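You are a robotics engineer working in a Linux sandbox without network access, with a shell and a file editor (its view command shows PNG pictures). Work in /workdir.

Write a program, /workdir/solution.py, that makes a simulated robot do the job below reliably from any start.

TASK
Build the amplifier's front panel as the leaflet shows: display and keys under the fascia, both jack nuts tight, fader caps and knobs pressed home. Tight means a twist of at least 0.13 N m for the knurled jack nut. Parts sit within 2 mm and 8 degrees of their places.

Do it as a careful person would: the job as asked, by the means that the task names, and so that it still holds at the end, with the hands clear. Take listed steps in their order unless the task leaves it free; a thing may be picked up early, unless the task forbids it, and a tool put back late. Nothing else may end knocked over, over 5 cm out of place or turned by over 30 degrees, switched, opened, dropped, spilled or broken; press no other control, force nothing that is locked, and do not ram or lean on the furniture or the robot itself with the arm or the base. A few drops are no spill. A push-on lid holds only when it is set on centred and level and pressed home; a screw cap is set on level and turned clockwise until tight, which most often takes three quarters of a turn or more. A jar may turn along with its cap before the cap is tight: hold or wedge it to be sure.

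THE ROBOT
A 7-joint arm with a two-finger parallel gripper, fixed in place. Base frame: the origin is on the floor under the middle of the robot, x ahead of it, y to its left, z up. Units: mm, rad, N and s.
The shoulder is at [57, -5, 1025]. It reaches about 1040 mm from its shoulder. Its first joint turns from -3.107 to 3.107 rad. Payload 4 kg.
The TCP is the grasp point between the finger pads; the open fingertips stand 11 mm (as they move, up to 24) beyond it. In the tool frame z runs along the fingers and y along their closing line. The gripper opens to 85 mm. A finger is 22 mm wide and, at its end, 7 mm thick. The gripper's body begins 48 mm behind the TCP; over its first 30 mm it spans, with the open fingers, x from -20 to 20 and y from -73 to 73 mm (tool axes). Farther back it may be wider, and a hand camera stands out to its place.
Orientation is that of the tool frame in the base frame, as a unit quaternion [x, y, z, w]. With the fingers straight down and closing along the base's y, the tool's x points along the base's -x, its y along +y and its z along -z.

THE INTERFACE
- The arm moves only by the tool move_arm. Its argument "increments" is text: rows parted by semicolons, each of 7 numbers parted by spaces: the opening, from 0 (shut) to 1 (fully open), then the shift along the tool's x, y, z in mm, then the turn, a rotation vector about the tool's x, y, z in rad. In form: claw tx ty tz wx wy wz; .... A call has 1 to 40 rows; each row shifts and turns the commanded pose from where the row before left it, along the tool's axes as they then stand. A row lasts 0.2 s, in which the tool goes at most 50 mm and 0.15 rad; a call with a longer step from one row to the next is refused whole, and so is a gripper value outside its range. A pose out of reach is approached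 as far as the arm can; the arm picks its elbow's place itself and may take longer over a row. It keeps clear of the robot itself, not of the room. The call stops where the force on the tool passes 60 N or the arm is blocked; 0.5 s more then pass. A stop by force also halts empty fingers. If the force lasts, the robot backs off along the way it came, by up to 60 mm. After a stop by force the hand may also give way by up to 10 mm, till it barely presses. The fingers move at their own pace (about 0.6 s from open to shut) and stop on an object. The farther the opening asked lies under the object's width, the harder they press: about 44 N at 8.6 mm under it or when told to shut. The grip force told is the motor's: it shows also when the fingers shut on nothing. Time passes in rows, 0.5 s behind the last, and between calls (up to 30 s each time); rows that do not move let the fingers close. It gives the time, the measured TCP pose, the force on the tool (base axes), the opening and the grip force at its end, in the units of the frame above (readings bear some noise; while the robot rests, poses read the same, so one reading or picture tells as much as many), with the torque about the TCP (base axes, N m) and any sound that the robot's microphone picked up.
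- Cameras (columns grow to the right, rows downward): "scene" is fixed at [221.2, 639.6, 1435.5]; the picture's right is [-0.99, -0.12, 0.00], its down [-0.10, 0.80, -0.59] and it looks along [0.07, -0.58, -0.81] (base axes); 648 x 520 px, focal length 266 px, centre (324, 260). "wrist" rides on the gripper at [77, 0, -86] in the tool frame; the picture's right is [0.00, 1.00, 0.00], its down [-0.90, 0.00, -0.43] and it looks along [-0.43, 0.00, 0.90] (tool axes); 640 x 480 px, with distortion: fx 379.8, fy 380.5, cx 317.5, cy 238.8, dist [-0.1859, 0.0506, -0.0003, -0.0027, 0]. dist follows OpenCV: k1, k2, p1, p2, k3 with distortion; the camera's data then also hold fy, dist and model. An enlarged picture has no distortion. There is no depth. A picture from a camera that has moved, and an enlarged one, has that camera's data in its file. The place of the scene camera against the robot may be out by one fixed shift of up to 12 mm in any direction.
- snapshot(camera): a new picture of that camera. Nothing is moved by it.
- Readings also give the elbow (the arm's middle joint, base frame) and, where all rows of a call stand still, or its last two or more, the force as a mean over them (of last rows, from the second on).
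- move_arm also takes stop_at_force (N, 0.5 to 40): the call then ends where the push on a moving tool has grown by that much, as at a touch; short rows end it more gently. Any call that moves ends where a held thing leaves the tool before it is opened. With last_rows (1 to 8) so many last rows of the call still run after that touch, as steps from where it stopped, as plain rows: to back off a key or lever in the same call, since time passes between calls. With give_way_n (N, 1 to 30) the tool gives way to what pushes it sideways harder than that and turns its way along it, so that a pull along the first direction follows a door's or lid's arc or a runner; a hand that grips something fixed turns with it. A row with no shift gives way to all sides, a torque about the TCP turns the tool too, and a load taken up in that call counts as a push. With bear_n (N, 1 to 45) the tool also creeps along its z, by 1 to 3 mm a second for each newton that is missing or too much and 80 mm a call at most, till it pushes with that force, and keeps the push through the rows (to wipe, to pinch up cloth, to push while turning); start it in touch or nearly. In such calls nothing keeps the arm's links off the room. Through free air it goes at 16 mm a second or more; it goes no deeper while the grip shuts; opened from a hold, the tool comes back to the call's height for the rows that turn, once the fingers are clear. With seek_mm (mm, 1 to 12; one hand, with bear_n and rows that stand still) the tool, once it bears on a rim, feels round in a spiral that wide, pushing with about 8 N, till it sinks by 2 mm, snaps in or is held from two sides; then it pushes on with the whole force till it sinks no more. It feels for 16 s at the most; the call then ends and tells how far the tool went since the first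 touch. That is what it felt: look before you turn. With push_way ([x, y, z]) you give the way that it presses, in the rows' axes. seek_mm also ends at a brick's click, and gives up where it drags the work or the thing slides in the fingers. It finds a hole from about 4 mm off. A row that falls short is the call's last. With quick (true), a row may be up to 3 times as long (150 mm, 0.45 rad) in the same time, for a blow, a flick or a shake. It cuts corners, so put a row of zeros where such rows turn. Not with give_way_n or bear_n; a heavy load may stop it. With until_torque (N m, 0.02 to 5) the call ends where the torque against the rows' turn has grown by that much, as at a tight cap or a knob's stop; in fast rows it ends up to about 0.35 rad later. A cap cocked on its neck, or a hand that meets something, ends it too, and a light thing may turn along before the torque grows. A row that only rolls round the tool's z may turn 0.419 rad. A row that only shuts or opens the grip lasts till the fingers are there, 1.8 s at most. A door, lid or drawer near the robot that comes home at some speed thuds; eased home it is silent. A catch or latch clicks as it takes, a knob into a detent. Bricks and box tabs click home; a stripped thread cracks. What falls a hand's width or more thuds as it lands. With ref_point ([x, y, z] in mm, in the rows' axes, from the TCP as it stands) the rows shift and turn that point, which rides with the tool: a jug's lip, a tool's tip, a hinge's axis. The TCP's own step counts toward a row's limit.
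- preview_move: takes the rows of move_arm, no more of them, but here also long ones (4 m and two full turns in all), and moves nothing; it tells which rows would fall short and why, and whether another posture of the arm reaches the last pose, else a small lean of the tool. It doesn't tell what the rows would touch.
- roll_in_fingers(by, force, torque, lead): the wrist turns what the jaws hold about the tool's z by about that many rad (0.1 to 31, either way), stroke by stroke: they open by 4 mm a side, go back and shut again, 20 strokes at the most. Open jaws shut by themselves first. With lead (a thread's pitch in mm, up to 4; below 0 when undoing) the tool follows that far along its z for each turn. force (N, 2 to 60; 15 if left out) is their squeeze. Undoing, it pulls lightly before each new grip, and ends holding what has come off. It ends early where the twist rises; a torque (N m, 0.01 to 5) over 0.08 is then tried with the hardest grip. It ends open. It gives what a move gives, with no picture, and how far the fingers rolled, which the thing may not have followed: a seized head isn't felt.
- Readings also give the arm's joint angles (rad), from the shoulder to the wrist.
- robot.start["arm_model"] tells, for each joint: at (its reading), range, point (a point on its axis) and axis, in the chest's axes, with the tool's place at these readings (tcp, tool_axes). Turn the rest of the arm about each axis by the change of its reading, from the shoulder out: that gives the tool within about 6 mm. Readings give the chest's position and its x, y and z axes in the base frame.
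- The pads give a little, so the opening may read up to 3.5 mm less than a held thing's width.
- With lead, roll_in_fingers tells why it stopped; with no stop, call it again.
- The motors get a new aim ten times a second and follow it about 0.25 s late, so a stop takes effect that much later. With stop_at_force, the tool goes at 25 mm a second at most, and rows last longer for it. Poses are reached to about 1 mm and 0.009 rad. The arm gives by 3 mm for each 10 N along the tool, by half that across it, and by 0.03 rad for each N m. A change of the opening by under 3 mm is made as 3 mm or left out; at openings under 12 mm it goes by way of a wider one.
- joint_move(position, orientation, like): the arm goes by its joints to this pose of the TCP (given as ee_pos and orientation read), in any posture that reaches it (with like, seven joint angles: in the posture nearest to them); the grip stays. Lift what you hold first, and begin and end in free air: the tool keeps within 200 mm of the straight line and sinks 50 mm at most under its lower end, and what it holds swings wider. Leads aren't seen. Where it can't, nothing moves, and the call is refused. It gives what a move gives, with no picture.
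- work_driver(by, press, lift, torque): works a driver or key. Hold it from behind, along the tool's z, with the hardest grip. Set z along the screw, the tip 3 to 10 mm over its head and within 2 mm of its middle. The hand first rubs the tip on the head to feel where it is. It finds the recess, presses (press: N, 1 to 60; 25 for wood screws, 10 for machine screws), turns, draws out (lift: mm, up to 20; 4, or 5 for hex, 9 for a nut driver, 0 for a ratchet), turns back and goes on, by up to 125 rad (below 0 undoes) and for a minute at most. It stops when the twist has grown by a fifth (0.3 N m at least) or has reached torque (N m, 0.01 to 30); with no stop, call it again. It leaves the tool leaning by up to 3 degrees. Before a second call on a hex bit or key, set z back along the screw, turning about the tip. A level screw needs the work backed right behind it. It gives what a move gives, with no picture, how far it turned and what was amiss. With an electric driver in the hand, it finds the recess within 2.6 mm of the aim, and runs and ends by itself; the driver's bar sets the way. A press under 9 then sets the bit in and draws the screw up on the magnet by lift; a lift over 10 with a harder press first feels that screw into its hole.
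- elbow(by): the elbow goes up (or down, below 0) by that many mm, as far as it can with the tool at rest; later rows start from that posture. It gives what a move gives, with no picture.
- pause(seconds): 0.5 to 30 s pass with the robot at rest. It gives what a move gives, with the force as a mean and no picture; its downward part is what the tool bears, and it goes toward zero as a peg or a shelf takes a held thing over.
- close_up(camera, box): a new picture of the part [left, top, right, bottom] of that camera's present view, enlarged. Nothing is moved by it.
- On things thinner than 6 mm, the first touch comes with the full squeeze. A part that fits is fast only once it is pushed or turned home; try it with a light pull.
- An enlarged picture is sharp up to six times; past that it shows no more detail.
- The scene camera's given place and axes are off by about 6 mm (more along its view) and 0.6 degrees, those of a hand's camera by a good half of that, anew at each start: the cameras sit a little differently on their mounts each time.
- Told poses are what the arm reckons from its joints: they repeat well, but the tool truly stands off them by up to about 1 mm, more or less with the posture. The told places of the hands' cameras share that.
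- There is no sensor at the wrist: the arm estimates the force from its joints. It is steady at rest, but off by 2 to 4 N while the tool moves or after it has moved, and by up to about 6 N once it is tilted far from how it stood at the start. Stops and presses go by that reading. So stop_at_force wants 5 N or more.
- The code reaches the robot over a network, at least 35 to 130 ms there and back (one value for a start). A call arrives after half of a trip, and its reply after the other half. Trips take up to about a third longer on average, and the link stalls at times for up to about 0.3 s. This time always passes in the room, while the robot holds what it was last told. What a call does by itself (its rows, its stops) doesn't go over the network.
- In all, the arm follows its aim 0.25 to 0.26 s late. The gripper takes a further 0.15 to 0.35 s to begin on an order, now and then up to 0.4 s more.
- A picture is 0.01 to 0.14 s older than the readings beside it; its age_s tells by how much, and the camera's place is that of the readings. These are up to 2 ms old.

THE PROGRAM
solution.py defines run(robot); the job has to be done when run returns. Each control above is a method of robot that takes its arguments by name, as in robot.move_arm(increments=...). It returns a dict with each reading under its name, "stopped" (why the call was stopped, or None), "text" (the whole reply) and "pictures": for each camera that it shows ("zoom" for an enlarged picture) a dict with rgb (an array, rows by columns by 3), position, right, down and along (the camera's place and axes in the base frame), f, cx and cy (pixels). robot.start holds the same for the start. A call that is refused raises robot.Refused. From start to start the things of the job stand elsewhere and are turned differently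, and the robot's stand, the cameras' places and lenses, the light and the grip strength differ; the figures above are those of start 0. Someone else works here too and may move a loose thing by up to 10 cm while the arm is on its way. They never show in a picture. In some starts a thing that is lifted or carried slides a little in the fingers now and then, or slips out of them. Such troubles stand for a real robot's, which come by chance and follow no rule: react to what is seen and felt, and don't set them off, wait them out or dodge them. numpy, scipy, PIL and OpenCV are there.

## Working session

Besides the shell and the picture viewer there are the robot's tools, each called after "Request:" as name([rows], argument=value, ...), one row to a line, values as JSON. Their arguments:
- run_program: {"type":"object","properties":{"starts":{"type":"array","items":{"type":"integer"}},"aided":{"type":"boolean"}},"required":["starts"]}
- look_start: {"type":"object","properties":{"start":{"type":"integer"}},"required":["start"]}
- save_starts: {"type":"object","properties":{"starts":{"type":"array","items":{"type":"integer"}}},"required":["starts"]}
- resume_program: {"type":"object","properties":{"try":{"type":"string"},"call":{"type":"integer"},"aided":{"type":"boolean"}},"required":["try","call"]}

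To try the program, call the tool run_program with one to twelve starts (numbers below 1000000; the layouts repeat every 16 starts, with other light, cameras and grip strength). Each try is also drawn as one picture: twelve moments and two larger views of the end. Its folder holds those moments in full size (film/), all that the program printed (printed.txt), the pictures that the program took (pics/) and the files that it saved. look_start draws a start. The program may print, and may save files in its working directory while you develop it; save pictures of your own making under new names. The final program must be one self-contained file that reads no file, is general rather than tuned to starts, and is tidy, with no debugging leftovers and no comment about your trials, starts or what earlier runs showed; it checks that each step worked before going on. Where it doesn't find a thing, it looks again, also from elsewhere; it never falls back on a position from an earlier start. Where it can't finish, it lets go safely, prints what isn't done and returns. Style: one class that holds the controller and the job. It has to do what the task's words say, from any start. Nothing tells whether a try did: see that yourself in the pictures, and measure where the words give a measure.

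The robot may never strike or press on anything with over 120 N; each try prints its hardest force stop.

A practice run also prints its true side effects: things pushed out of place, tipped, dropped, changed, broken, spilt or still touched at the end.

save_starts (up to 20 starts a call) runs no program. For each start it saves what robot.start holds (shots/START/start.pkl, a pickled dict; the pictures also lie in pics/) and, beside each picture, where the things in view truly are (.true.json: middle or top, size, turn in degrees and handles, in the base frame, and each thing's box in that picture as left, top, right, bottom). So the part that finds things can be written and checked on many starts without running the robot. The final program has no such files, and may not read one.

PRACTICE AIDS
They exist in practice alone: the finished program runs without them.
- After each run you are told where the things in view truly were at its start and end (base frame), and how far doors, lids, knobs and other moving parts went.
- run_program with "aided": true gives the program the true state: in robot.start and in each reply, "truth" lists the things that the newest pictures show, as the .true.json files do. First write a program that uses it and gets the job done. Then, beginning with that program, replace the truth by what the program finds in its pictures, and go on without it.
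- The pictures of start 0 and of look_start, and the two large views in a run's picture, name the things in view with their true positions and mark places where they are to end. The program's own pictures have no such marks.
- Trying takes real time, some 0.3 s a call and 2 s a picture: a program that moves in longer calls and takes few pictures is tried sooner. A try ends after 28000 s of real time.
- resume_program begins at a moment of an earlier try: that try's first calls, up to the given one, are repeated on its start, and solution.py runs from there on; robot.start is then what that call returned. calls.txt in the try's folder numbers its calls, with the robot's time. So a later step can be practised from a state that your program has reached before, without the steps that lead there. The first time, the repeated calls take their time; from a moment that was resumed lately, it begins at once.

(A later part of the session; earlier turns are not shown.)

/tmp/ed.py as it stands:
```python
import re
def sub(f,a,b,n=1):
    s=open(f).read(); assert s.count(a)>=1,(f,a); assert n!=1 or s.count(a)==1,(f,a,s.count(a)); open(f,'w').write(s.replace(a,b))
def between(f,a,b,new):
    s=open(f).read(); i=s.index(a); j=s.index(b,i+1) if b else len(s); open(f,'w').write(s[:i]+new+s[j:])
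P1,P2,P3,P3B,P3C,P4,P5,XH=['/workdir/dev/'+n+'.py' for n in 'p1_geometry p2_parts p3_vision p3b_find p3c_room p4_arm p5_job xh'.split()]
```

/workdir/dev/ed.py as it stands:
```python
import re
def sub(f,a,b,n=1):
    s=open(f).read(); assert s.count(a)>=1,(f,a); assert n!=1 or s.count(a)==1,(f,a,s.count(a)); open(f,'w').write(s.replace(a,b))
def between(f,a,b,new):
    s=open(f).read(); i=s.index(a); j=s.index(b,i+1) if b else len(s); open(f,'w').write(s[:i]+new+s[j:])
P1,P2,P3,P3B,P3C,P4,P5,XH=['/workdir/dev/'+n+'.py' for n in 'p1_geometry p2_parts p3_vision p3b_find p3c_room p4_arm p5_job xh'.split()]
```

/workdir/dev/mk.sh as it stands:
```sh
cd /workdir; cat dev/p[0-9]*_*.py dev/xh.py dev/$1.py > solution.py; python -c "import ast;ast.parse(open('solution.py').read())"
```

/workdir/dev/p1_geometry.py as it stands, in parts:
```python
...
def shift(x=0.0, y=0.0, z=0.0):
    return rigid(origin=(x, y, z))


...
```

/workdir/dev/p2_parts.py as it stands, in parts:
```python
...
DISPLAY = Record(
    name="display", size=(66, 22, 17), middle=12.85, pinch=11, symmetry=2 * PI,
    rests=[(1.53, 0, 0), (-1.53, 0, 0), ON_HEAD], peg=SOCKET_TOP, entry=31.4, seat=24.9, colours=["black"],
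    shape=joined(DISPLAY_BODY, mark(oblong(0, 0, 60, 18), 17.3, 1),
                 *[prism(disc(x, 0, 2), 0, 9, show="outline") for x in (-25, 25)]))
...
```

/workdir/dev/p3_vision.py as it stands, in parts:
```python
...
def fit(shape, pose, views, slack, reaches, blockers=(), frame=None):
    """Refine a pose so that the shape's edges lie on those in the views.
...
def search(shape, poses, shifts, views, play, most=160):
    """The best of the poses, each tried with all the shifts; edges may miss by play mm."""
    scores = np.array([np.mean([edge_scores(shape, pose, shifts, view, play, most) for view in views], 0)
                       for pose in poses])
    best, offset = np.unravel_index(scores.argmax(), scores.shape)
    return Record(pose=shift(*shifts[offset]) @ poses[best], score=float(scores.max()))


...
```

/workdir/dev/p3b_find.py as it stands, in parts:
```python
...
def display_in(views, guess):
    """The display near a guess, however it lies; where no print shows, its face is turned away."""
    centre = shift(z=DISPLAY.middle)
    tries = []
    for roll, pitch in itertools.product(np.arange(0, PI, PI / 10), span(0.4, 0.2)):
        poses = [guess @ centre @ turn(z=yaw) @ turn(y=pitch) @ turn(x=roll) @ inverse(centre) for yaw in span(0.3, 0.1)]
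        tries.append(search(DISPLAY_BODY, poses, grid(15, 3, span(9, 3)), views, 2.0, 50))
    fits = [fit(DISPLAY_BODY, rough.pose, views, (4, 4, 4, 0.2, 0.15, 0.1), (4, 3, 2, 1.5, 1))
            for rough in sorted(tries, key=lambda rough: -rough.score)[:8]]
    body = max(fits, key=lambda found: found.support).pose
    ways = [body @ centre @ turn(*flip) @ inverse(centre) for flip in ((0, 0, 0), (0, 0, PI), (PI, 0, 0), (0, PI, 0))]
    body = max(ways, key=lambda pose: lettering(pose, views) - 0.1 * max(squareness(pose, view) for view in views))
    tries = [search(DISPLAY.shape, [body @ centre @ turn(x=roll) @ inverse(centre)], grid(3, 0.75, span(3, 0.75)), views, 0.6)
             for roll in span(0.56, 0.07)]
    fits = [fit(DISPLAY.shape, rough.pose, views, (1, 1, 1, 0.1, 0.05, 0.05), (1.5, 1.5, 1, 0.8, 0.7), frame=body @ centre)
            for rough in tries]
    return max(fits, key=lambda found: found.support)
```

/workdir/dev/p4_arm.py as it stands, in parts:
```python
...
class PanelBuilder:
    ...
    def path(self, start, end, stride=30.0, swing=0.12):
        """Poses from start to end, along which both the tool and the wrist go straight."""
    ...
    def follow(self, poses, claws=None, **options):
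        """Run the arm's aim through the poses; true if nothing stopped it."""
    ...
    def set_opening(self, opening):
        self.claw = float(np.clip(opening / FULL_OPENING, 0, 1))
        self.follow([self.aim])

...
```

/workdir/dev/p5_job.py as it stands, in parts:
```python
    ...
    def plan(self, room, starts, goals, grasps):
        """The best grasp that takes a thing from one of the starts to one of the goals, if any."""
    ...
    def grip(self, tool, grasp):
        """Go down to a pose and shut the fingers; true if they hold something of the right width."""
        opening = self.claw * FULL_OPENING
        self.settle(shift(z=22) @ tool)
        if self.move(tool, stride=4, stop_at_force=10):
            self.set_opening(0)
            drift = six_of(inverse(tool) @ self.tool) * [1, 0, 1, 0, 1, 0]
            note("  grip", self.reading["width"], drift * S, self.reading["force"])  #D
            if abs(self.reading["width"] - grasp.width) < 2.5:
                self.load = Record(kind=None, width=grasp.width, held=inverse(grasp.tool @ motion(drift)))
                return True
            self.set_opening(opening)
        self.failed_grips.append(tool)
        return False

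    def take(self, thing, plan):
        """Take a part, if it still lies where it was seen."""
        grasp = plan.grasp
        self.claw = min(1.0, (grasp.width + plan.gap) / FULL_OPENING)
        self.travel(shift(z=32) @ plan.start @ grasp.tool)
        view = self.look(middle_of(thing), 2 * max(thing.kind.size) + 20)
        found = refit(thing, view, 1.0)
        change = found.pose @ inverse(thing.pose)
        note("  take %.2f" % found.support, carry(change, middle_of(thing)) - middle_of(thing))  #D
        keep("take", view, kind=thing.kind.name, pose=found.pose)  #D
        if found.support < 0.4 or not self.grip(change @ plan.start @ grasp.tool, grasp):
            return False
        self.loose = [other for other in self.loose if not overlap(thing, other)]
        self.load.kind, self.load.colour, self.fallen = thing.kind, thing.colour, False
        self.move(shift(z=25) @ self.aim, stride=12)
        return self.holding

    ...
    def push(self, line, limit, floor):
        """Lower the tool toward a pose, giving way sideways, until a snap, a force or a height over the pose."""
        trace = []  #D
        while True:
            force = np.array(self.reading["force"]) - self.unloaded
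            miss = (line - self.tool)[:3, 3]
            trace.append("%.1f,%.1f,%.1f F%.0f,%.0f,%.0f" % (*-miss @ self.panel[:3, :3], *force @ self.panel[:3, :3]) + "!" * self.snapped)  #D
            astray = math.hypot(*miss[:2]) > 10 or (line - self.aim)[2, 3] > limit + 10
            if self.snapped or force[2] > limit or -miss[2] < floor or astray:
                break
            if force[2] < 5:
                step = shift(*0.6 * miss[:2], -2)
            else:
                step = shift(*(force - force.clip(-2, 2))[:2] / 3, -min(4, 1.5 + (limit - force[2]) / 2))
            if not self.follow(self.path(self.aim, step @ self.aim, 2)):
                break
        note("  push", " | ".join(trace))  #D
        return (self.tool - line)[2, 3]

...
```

```bash
cd /workdir; python - <<'E'
exec(open('/workdir/dev/ed.py').read())
sub(P3B,'''its face is turned away."""
    centre = shift(z=DISPLAY.middle)
''','''its face is turned away."""
    def best_of(poses):
        return max((fit(DISPLAY.shape, pose, views, (1, 1, 1, 0.1, 0.05, 0.05), (1.5, 1.5, 1, 0.8, 0.7), frame=body @ centre)
                    for pose in poses), key=lambda found: found.support)

    centre = shift(z=DISPLAY.middle)
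''')
between(P3B,'''    fits = [fit(DISPLAY.shape, rough.pose, views, (1, 1, 1, 0.1''',None,'''    pose = best_of(rough.pose for rough in tries).pose
    return best_of([pose] + [pose @ shift(*step) for step in itertools.product((-1.5, 1.5), repeat=3)])
''')
sub(P5,'''            self.set_opening(opening)
        self.failed_grips.append(tool)
        return False
''','''            self.set_opening(opening)
        self.failed_grips.append(tool)
        return False
''')
sub(P5,'''        if found.support < 0.4 or not self.grip(change @ plan.start @ grasp.tool, grasp):
            return False
''','''        if found.support < 0.4:
            self.failed_grips.append(plan.start @ grasp.tool)
            return False
        if not self.grip(change @ plan.start @ grasp.tool, grasp):
            return False
''')
E
cat dev/p1_geometry.py dev/p3c_room.py; tail -25 dev/p3b_find.py
```

```text
"""Assemble the amplifier's front panel as its leaflet shows.

The hand camera does the measuring: edge models of the parts are fitted to its
pictures. The "panel frame" lies under the middle of the control board, on the
blue job board, with x to the right of the lettering and y to its top.
Lengths are in mm; poses are 4 x 4 matrices.
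"""
import contextlib
import functools
import itertools
import math
import re
from types import SimpleNamespace as Record

import cv2
import numpy as np
from scipy.optimize import least_squares
from scipy.spatial.transform import Rotation

PI = math.pi
UP = np.array([0.0, 0.0, 1.0])


# ---------------------------------------------------------------- rigid motions

def rigid(axes=np.eye(3), origin=(0, 0, 0)):
    pose = np.eye(4)
    pose[:3, :3], pose[:3, 3] = axes, origin
    return pose


def shift(x=0.0, y=0.0, z=0.0):
    return rigid(origin=(x, y, z))


def turn(x=0.0, y=0.0, z=0.0):
    return rigid(cv2.Rodrigues(np.array([x, y, z], float))[0])


def inverse(pose):
    return rigid(pose[:3, :3].T, -pose[:3, :3].T @ pose[:3, 3])


def carry(pose, points):
    return np.asarray(points, float) @ pose[:3, :3].T + pose[:3, 3]


def motion(six):
    return shift(*six[:3]) @ turn(*six[3:])


def six_of(pose):
    return np.r_[pose[:3, 3], Rotation.from_matrix(pose[:3, :3]).as_rotvec()]


def heading(pose):
    return math.atan2(pose[1, 0], pose[0, 0])


def lean(pose):
    return np.arccos(np.clip(pose[..., 2, 2], -1, 1))


def wrap(angle, period=2 * PI):
    return (angle + period / 2) % period - period / 2


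def unit(vectors):
    return vectors / (np.linalg.norm(vectors, axis=-1, keepdims=True) + 1e-9)


# ---------------------------------------------------------------- edge models
# A shape holds edge samples and convex hulls. An edge sample is a row of: point,
# tangent, the normals of its two faces, whether it shows only as a silhouette,
# whether it is brighter outside (1), inside (-1) or either (0), and its radius.

def oblong(x, y, length, width):
    return np.array([[-1, -1], [1, -1], [1, 1], [-1, 1]]) * [length / 2, width / 2] + [x, y]


def disc(x, y, diameter, sides=None):
    sides = sides or (12 if diameter < 12 else 32)
    angle = np.arange(sides) * 2 * PI / sides
    return np.c_[np.cos(angle), np.sin(angle)] * diameter / 2 / math.cos(PI / sides) + [x, y]


def samples(start, end, face_a, face_b, pitch, smooth=0, sign=0, radius=0.0):
    count = max(1, round(np.linalg.norm(end - start) / pitch))
    share = (np.arange(count) + 0.7) / (count + 0.4)
    rest = np.r_[unit(end - start), face_a, face_b, smooth, sign, radius]
    return np.c_[start + share[:, None] * (end - start), np.tile(rest, (count, 1))]


def mark(outline, z, sign, pitch=3.0, facing=UP):
    """A line on a level face: a hole's rim or the border of a print."""
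    corners = np.c_[outline, np.full(len(outline), z)]
    edges = [samples(a, b, facing, facing, pitch, sign=sign)
             for a, b in zip(corners, np.roll(corners, -1, 0))]
    return Record(edges=np.vstack(edges), hulls=[], corners=[])


def prism(outline, foot, top, pitch=3.0, show="all", sign=0, radius=0.0):
    """An upright convex body; show is "all" its edges, its "outline", its "top" rim or "none"."""
    low = np.c_[outline, np.full(len(outline), foot)]
    high = low + (top - foot) * UP
    sides = unit(np.cross(np.roll(low, -1, 0) - low, UP))
    hull = np.vstack([np.c_[sides, (sides * low).sum(1)], [0, 0, 1, top], [0, 0, -1, -foot]])
    edges = [np.zeros((0, 15))]
    smooth = show == "outline"
    for i in range(len(outline) if show != "none" else 0):
        edges.append(samples(high[i - 1], high[i], UP, sides[i - 1], pitch, smooth, sign, radius))
        if show != "top":
            edges.append(samples(low[i - 1], low[i], -UP, sides[i - 1], pitch, smooth, 0, radius))
            edges.append(samples(low[i], high[i], sides[i - 1], sides[i], pitch, smooth or len(outline) > 4,
                                 0, radius * (len(outline) == 4)))
    return Record(edges=np.vstack(edges), hulls=[hull], corners=[np.vstack([low, high])])


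def joined(*shapes):
    return Record(edges=np.vstack([s.edges for s in shapes]), hulls=[h for s in shapes for h in s.hulls],
                  corners=[c for s in shapes for c in s.corners])


def moved(hulls, pose):
    normals = [h[:, :3] @ pose[:3, :3].T for h in hulls]
    return [np.c_[n, h[:, 3] + n @ pose[:3, 3]] for n, h in zip(normals, hulls)]


def placed(shape, pose):
    """The shape, moved to a pose."""
    edges = shape.edges.copy()
    edges[:, :12] = (edges[:, :12].reshape(-1, 3) @ pose[:3, :3].T).reshape(-1, 12)
    edges[:, :3] += pose[:3, 3]
    return Record(edges=edges, hulls=moved(shape.hulls, pose), corners=[carry(pose, c) for c in shape.corners])


def hidden(points, eye, hulls):
    """Which points have one of the hulls between them and the eye."""
    result = np.zeros(len(points), bool)
    for hull in hulls:
        depth = hull[:, 3] - 0.15 - points @ hull[:, :3].T
        rate = (eye - points) @ hull[:, :3].T
        share = depth / np.where(np.abs(rate) < 1e-9, 1e-9, rate)
        enter = np.where(rate < -1e-9, share, 0).max(1).clip(0)
        leave = np.where(rate > -1e-9, share, 1).min(1).clip(None, 1)
        result |= enter < leave
    return result


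def seen_from(eye, edges, hulls):
    """The edge samples that show from the eye, each moved to where its rounded edge appears."""
    sight, face_a, face_b = unit(eye - edges[:, :3]), edges[:, 6:9], edges[:, 9:12]
    a, b = (sight * face_a).sum(1) > 0.1, (sight * face_b).sum(1) > 0.1
    shown = np.where(edges[:, 12] > 0, a ^ b, a | b)
    shown[shown] = ~hidden(edges[shown, :3], eye, hulls)
    edges, outward = edges[shown], (face_a + face_b)[shown]
    grazing = np.cross(edges[:, 3:6], sight[shown])
    bulge = unit(np.where((a ^ b)[shown, None], grazing * (grazing * outward).sum(1, keepdims=True), outward))
    edges[:, :3] += edges[:, 14:] * (bulge - outward)
    return edges


def tip_reach(opening):
    """How far the fingertips stand beyond the TCP at an opening."""
    return math.sqrt(57.5 ** 2 - (opening / 2 - 5.5) ** 2) - 33.3


def finger_hulls(opening, margin):
    """Bounds of the pads, the fingers behind them, their links and the palm, in the tool frame."""
    tip, half = tip_reach(opening), opening / 2
    blocks = [(38, -55, 55, -90, -56)]
    for side in (-1, 1):
        blocks += [(11.5, side * (half + 0.3), side * (half + 7), tip - 38, tip),
                   (8.5, side * (half + 6), side * (half + 14), tip - 38, tip - 5),
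                   (20, side * (half + 2), side * (half + 39), -60, tip - 36)]
    return [prism(oblong(0, (a + b) / 2, 2 * (x + margin), abs(b - a) + 2 * margin), foot - margin, top + margin,
                  show="none").hulls[0] for x, a, b, foot, top in blocks]


# ---------------------------------------------------------------- room for the hand

@functools.lru_cache(None)
def hand_points(opening):
    """Points on the outside of the fingers, the gripper, its camera and the wrist, in the tool frame."""
    def block(xs, ys, zs, pitch):
        axes = [np.linspace(low, high, 1 + math.ceil(abs(high - low) / pitch)) for low, high in (xs, ys, zs)]
        return np.array(list(itertools.product(*axes)))

    tip, half = tip_reach(opening), opening / 2
    blocks = [block((-40, 40), (-48, 48), (-300, -70), 40), block((40, 102), (-48, 48), (-125, -68), 16)]
    for side in (-1, 1):
        blocks += [block((-8, 8), (side * half, side * (half + 6.5)), (tip, tip), 2.5),
                   block((-11, 11), (side * half, side * (half + 6.5)), (tip - 2.5, tip - 2.5), 2.5),
                   block((-8, 8), (side * (half + 7), side * (half + 11)), (tip - 6, tip - 6), 2.5),
                   block((-8, 8), (side * (half + 13), side * (half + 13)), (tip - 30, tip - 10), 3),
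                   block((-15, 15), (side * (half + 5), side * (half + 19)), (tip - 33, tip - 33), 4),
                   block((-20, 20), (side * half, side * (half + 33)), (-70, tip - 43), 8)]
    return np.vstack(blocks)


def height_map(panel, bodies, part=None):
    """The heights over the panel frame, on a 1 mm grid, of the bench and of (shape, pose) bodies on it.

    The leaflet and the things at the sides may stand anywhere in their zones, except right by a part seen there.
    """
    room = Record(origin=np.array([-620, -520]), frame=inverse(panel))
    x, y = np.meshgrid(np.arange(1240) + room.origin[0], np.arange(840) + room.origin[1])
    zones = np.maximum(49 * (abs(x) > 420), 3 * (y - LEAFLET_FOOT) * (x > LEAFLET_LEFT))
    if part:
        part_x, part_y, _ = carry(room.frame, middle_of(part))
        zones = np.clip(3 * (np.hypot(x - part_x, y - part_y) - max(part.kind.size) / 2 - 14), 0, zones)
    heights = np.where(y < BENCH_EDGE - 10, -200, BENCH_TOP + zones).astype(np.float32)
    bodies = [(JOB_BOARD, panel), (FOAM, panel), (BOARD, panel), *bodies]
    blocks = [carry(room.frame @ pose, corners) for shape, pose in bodies for corners in shape.corners]
    for corners in sorted(blocks, key=lambda corners: corners[:, 2].max()):
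        outline = cv2.convexHull(np.rint(corners[:, :2] - room.origin).astype(np.int32))
        cv2.fillConvexPoly(heights, outline, float(corners[:, 2].max()))
    room.grown = {margin: cv2.dilate(heights, cv2.getStructuringElement(cv2.MORPH_ELLIPSE, (2 * margin + 1,) * 2))
                  for margin in (1, 3, 6)}
    return room


def crowding(room, poses, openings):
    """How close the hand comes to things at each of the poses; infinite where it would touch."""
    points = np.vstack([hand_points(opening) for opening in openings])
    x, y, z = np.moveaxis((room.frame @ poses)[:, :3] @ np.c_[points, np.ones(len(points))].T, 1, 0)
    cells = np.ravel_multi_index([(value + 0.5 - start).astype(int) for value, start in zip((y, x), room.origin[::-1])],
                                 room.grown[1].shape, "clip")
    gaps = [(z - heights.take(cells)).min(1) for heights in room.grown.values()]
    costs = 0.5 * (gaps[1] < 1.0) + 0.1 * (gaps[2] < 1.0) + 0.2 * np.maximum(0.0, 2.5 - gaps[0])
    return np.where(gaps[0] < 1.0, np.inf, costs)


def alike(kind, pose, step=PI / 12):
    """All the poses in which the part looks the same; those of a round one, a step apart."""
    return np.array([pose @ turn(z=angle) for angle in np.arange(0, 2 * PI - 0.01, kind.symmetry or step)])


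def over_brim(tip):
    """How far the pads reach over a key cap's brim, with the fingertips at a pose in the cap's frame."""
    across, _, beyond = carry(inverse(tip), [(x, 0, 1.3) for x in span(8.6, 2.15)]).T
    return np.min([11 - abs(across), -beyond, 0.7 * (8.5 - abs(across) - beyond)], 0).max()


def grasps_of(kind):
    """The ways to take a part, as poses of the tool in the part's frame: by its sides, or a small one by its ends."""
    closings = [(kind.size[1], turn()), (kind.size[0], turn(z=PI / 2)), (kind.size[1], turn(z=PI)),
                (kind.size[0], turn(z=-PI / 2))][:max(1, round(kind.symmetry / (PI / 2)))]
    if kind is not DISPLAY:
        closings += [(kind.size[2], turn(x=side * PI / 2)) for side in (-1, 1)]
    grasps = []
    for body, closing in closings:
        depths = (4, 2, 0, -7) if kind is VOLUME and lean(closing) else (4, 2, 0)
        for pitch, y in itertools.product(np.radians(range(-180, 180, 5)), span(5, 5) if body > 40 else [0]):
            axes = closing @ pointing_down(0, pitch)
            pinch = shift(0, y, kind.middle - (kind.pinch - kind.middle) * axes[2, 2]) @ axes
            for aside, depth in itertools.product(span(9, 3), depths):
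                tip = pinch @ shift(aside, 0, depth)
                brim = over_brim(tip) if kind is KEY and not lean(closing) else -np.inf
                width = KEY_BRIM if brim > 0 else body
                cost = 0.02 * (4 - depth) ** 2 + 0.1 * (abs(aside) + abs(y)) + 0.005 * body + lean(closing) + (brim > 0)
                if not -1.5 < brim < 3:
                    grasps.append(Record(tool=tip @ shift(z=-tip_reach(width)), width=width, cost=cost))
    return grasps


def fascia_grasps():
    """The ways to take the fascia: by a post and the bar of a handle."""
    ways = itertools.product((-HANDLE_X, HANDLE_X), (-26, 26), (-PI / 2, PI / 2), span(0.7, 0.05))
    return [Record(tool=shift(x, y, 9) @ pointing_down(yaw, pitch) @ shift(z=-tip_reach(8)), width=8, cost=0.2 * (y * yaw < 0))
            for x, y, yaw, pitch in ways]


def free_spots(room, radius):
    """The places on the job board that lie farthest from everything else."""
    bare = (np.abs(room.grown[1]) < 0.5).astype(np.uint8)
    bare[-room.origin[1] - 70:] = 0
    clearance = cv2.distanceTransform(bare, cv2.DIST_L2, 5)
    spots = []
    while len(spots) < 7 and clearance.max() > radius:
        row, column = np.unravel_index(clearance.argmax(), clearance.shape)
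        spots.append(room.origin + (column, row))
        cv2.circle(clearance, (int(column), int(row)), 55, 0, -1)
    return spots
            printed = (greenness > np.percentile(greenness, 30) + 0.15) * clear
            merits.append(2 * printed[:, xs < -8].mean() - printed[:, xs > 8].mean())
    return np.mean(merits or [0.0])


def display_in(views, guess):
    """The display near a guess, however it lies; where no print shows, its face is turned away."""
    def best_of(poses):
        return max((fit(DISPLAY.shape, pose, views, (1, 1, 1, 0.1, 0.05, 0.05), (1.5, 1.5, 1, 0.8, 0.7), frame=body @ centre)
                    for pose in poses), key=lambda found: found.support)

    centre = shift(z=DISPLAY.middle)
    tries = []
    for roll, pitch in itertools.product(np.arange(0, PI, PI / 10), span(0.4, 0.2)):
        poses = [guess @ centre @ turn(z=yaw) @ turn(y=pitch) @ turn(x=roll) @ inverse(centre) for yaw in span(0.3, 0.1)]
        tries.append(search(DISPLAY_BODY, poses, grid(15, 3, span(9, 3)), views, 2.0, 50))
    fits = [fit(DISPLAY_BODY, rough.pose, views, (4, 4, 4, 0.2, 0.15, 0.1), (4, 3, 2, 1.5, 1))
            for rough in sorted(tries, key=lambda rough: -rough.score)[:8]]
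    body = max(fits, key=lambda found: found.support).pose
    ways = [body @ centre @ turn(*flip) @ inverse(centre) for flip in ((0, 0, 0), (0, 0, PI), (PI, 0, 0), (0, PI, 0))]
    body = max(ways, key=lambda pose: lettering(pose, views) - 0.1 * max(squareness(pose, view) for view in views))
    tries = [search(DISPLAY.shape, [body @ centre @ turn(x=roll) @ inverse(centre)], grid(3, 0.75, span(3, 0.75)), views, 0.6)
             for roll in span(0.56, 0.07)]
    pose = best_of(rough.pose for rough in tries).pose
    return best_of([pose] + [pose @ shift(*step) for step in itertools.product((-1.5, 1.5), repeat=3)])
```

```bash
cd /workdir; sed -n 268,273p runs/033_start1121/calls.txt | cut -c1-300; grep -l "passed its limit" runs/0[23]*/calls.txt runs/0[23]*/notes.txt | head -40; grep -h "passed its limit" runs/0[23]*/notes.txt | cut -c1-30,160-260 | head -30; ls runs | tail -5
```

```text
268 605.5 s move_arm
269 606.7 s move_arm
270 608.0 s move_arm
271 608.7 s move_arm
272 609.5 s move_arm
273 610.8 s move_arm
runs/022_start54/notes.txt
runs/027_start62/notes.txt
runs/033_start1120/notes.txt
runs/033_start1121/notes.txt
  ** call 71 move_arm stopped asured one w 0.0 [262.6, 557.5, 815.6]
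  ** call 677 move_arm stoppedeasured one w 0.0 [756.0, 266.2, 835.0]
end stopped in row 2: the forc 266.2, 835.0] [-3.8, -0.9, 9.0] True 1208.8
  ** call 122 move_arm stoppedeasured one w 0.0 [538.2, 453.5, 815.3]
  ** call 270 move_arm stoppedeasured one w 0.0 [585.1, 400.2, 815.7]
033_start1127
033_start1132
033_start1133
033_start1134
033_start1135
```

```bash
cd /workdir; for d in runs/033_* runs/02[5-9]_* runs/030_*; do [ -f $d/notes.txt ] && echo "$(basename $d) $(sed -n '/== 0 /,/== 1 /p' $d/notes.txt | grep -E '^  (push|hard)' | tail -1 | rev | cut -c1-100 | rev)"; done | awk 'NF>1' | head -60
```

```text
bash: rev: command not found
bash: rev: command not found
bash: rev: command not found
bash: rev: command not found
bash: rev: command not found
bash: rev: command not found
bash: rev: command not found
bash: rev: command not found
bash: rev: command not found
bash: rev: command not found
bash: rev: command not found
bash: rev: command not found
bash: rev: command not found
bash: rev: command not found
bash: rev: command not found
bash: rev: command not found
bash: rev: command not found
bash: rev: command not found
bash: rev: command not found
bash: rev: command not found
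bash: rev: command not found
bash: rev: command not found
bash: rev: command not found
bash: rev: command not found
bash: rev: command not found
bash: rev: command not found
bash: rev: command not found
bash: rev: command not found
bash: rev: command not found
bash: rev: command not found
bash: rev: command not found
bash: rev: command not found
bash: rev: command not found
bash: rev: command not found
bash: rev: command not found
bash: rev: command not found
bash: rev: command not found
bash: rev: command not found
bash: rev: command not found
bash: rev: command not found
bash: rev: command not found
bash: rev: command not found
bash: rev: command not found
bash: rev: command not found
bash: rev: command not found
bash: rev: command not found
bash: rev: command not found
bash: rev: command not found
bash: rev: command not found
bash: rev: command not found
bash: rev: command not found
bash: rev: command not found
bash: rev: command not found
bash: rev: command not found
bash: rev: command not found
bash: rev: command not found
bash: rev: command not found
bash: rev: command not found
bash: rev: command not found
bash: rev: command not found
bash: rev: command not found
bash: rev: command not found
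bash: rev: command not found
bash: rev: command not found
bash: rev: command not found
bash: rev: command not found
bash: rev: command not found
bash: rev: command not found
bash: rev: command not found
bash: rev: command not found
bash: rev: command not found
bash: rev: command not found
bash: rev: command not found
bash: rev: command not found
bash: rev: command not found
bash: rev: command not found
bash: rev: command not found
bash: rev: command not found
bash: rev: command not found
bash: rev: command not found
bash: rev: command not found
bash: rev: command not found
bash: rev: command not found
bash: rev: command not found
bash: rev: command not found
bash: rev: command not found
bash: rev: command not found
bash: rev: command not found
bash: rev: command not found
bash: rev: command not found
bash: rev: command not found
bash: rev: command not found
bash: rev: command not found
bash: rev: command not found
bash: rev: command not found
bash: rev: command not found
bash: rev: command not found
bash: rev: command not found
bash: rev: command not found
bash: rev: command not found
bash: rev: command not found
bash: rev: command not found
bash: rev: command not found
bash: rev: command not found
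bash: rev: command not found
bash: rev: command not found
bash: rev: command not found
bash: rev: command not found
bash: rev: command not found
bash: rev: command not found
bash: rev: command not found
bash: rev: command not found
```

```bash
cd /workdir; python - <<'E'
import glob,re,os
for f in sorted(glob.glob('runs/0[23]*/notes.txt')):
    s=open(f).read()
    m=re.search(r'== 0 .*?== 1 ',s,re.S)
    if not m: continue
    L=[l for l in m.group(0).split('\n') if re.match(r'  (push|hard)',l)]
    if not L: continue
    l=L[-1]
    t=re.findall(r'[-\d.]+,[-\d.]+,([-\d.]+) F[-\d]+,[-\d]+,([-\d]+)(!?)',l)
    print(f[5:-10],'STOP' if 'passed its limit' in m.group(0) else '    ',' '.join('%s:%s%s'%x for x in t[-6:]) or l)
E
```

```text
020_start33      4.5:5 4.5:10 4.5:16 4.4:20 3.9:24 -0.0:25!
020_start36      6.6:0 5.8:2 5.8:5 5.6:10 4.7:13 0.9:14!
020_start37      4.8:13 0.0:12!
020_start39      4.4:17 0.4:18!
020_start40      4.8:21 1.0:20!
020_start42      1.6:11 0.4:14!
020_start44      4.5:19 3.5:24 -0.5:23!
020_start47      5.0:17 0.5:18!
022_start48      5.1:5 5.0:11 5.0:15 4.9:20 4.3:25 0.7:24!
022_start50      4.5:22 4.1:26 0.1:25!
022_start51      5.3:-1 5.3:1 5.3:4 5.3:6 5.1:11 1.2:12!
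022_start53      0.6:13!
022_start54 STOP 5.4:0 5.3:1 5.3:4 5.2:8 5.2:14 4.7:20
022_start55      0.5:13!
022_start57      4.0:17 -0.2:15!
022_start59      0.9:14!
022_start61      4.5:3 4.5:6 4.5:12 4.4:17 4.2:22 0.2:22!
022_start62      4.3:17 -0.1:17!
022_start63      2.4:11 0.7:15!
028_start1014      0.3:13!
028_start1016      4.5:13 0.8:15!
028_start1020      0.6:9!
028_start1034      3.7:16 0.1:16!
028_start1035      4.4:10 0.2:8!
028_start1041      9.6:3 8.6:5 7.4:8 6.7:12 4.8:16 0.8:12!
028_start1049      4.9:20 4.4:22 0.4:20!
028_start1051      4.5:19 0.8:18!
028_start1059      7.2:1 5.3:2 4.9:3 4.8:6 4.8:11 0.4:14!
028_start1061      4.9:22 0.3:21!
028_start52      4.7:4 4.7:5 4.7:10 4.7:16 4.6:19 0.4:22!
028_start57      3.6:18 -0.4:17!
030_start1104      4.1:3 4.1:4 4.1:7 4.1:13 4.0:17 0.4:18!
030_start1105      4.8:4 4.8:6 4.8:12 4.7:16 3.9:19 0.2:21!
030_start1106      5.6:3 5.6:6 5.6:10 5.6:16 5.1:21 1.2:22!
030_start1108      6.2:1 6.2:3 6.1:6 6.1:11 5.8:16 1.9:18!
030_start1110      5.2:1 5.1:4 5.1:7 5.0:13 5.0:19 1.1:19!
030_start1112      4.3:13 0.7:12!
030_start1114      3.7:15 -0.4:15!
030_start1117      6.6:0 5.2:1 5.1:4 5.1:6 5.1:12 0.8:11!
030_start1118      4.6:0 4.6:2 4.6:5 4.5:8 4.5:12 0.7:13!
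030_start1119      6.1:2 5.6:6 5.1:13 4.9:17 4.3:24 0.3:23!
032_start1105      9.2:5 9.0:5 8.3:6 7.3:10 7.1:16 0.9:12!
032_start1106      4.4:20 0.4:20!
032_start1107      4.6:4 4.6:7 4.6:12 4.6:17 4.5:20 0.5:20!
032_start1108      5.2:-0 5.1:2 5.0:5 5.0:8 4.8:12 1.1:13!
032_start1109      4.3:11 0.3:11!
032_start1110      8.8:4 7.7:7 7.3:11 5.5:15 5.0:18 1.1:18!
032_start1111      4.0:14 0.3:15!
032_start1113      4.3:3 4.3:5 4.3:7 4.2:12 4.2:17 0.3:18!
032_start1114      6.7:0 5.0:1 4.9:4 4.9:7 4.9:14 1.4:15!
032_start1117      9.6:1 8.9:4 7.1:7 6.3:10 4.8:14 0.4:14!
032_start1119      4.8:4 4.8:8 4.7:14 4.7:19 3.5:26 0.0:26!
033_start1120 STOP 7.3:1 5.9:1 5.0:3 5.0:6 5.0:11 4.6:16
033_start1121 STOP 5.4:1 5.4:4 5.4:7 5.3:12 5.3:17 4.9:21
033_start1122      4.1:21 0.1:20!
033_start1123      5.3:1 3.9:2 3.9:4 3.9:7 3.9:12 0.1:11!
033_start1124      5.9:2 5.6:4 5.6:6 5.5:11 5.4:16 1.4:16!
033_start1125      4.4:19 0.3:18!
033_start1126      4.4:4 4.3:7 4.3:13 4.3:19 3.6:24 -0.0:23!
033_start1127      4.5:14 0.8:13!
033_start1132      6.2:22 4.2:25 -0.2:23!
033_start1133      4.7:-0 4.4:2 4.4:6 4.4:12 4.4:17 0.5:16!
033_start1134      4.2:13 0.4:13!
033_start1135      3.4:15 2.3:20 -2.2:20!
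```

```bash
cd /workdir; python - <<'E'
exec(open('/workdir/dev/ed.py').read())
sub(P5,'''            if not self.follow(self.path(self.aim, step @ self.aim, 2)):''','''            if not self.follow(self.path(self.aim, step @ self.aim, 2 if self.load else 0.8)):''')
E
sh dev/mk.sh xa
```

```text
(no output)
```

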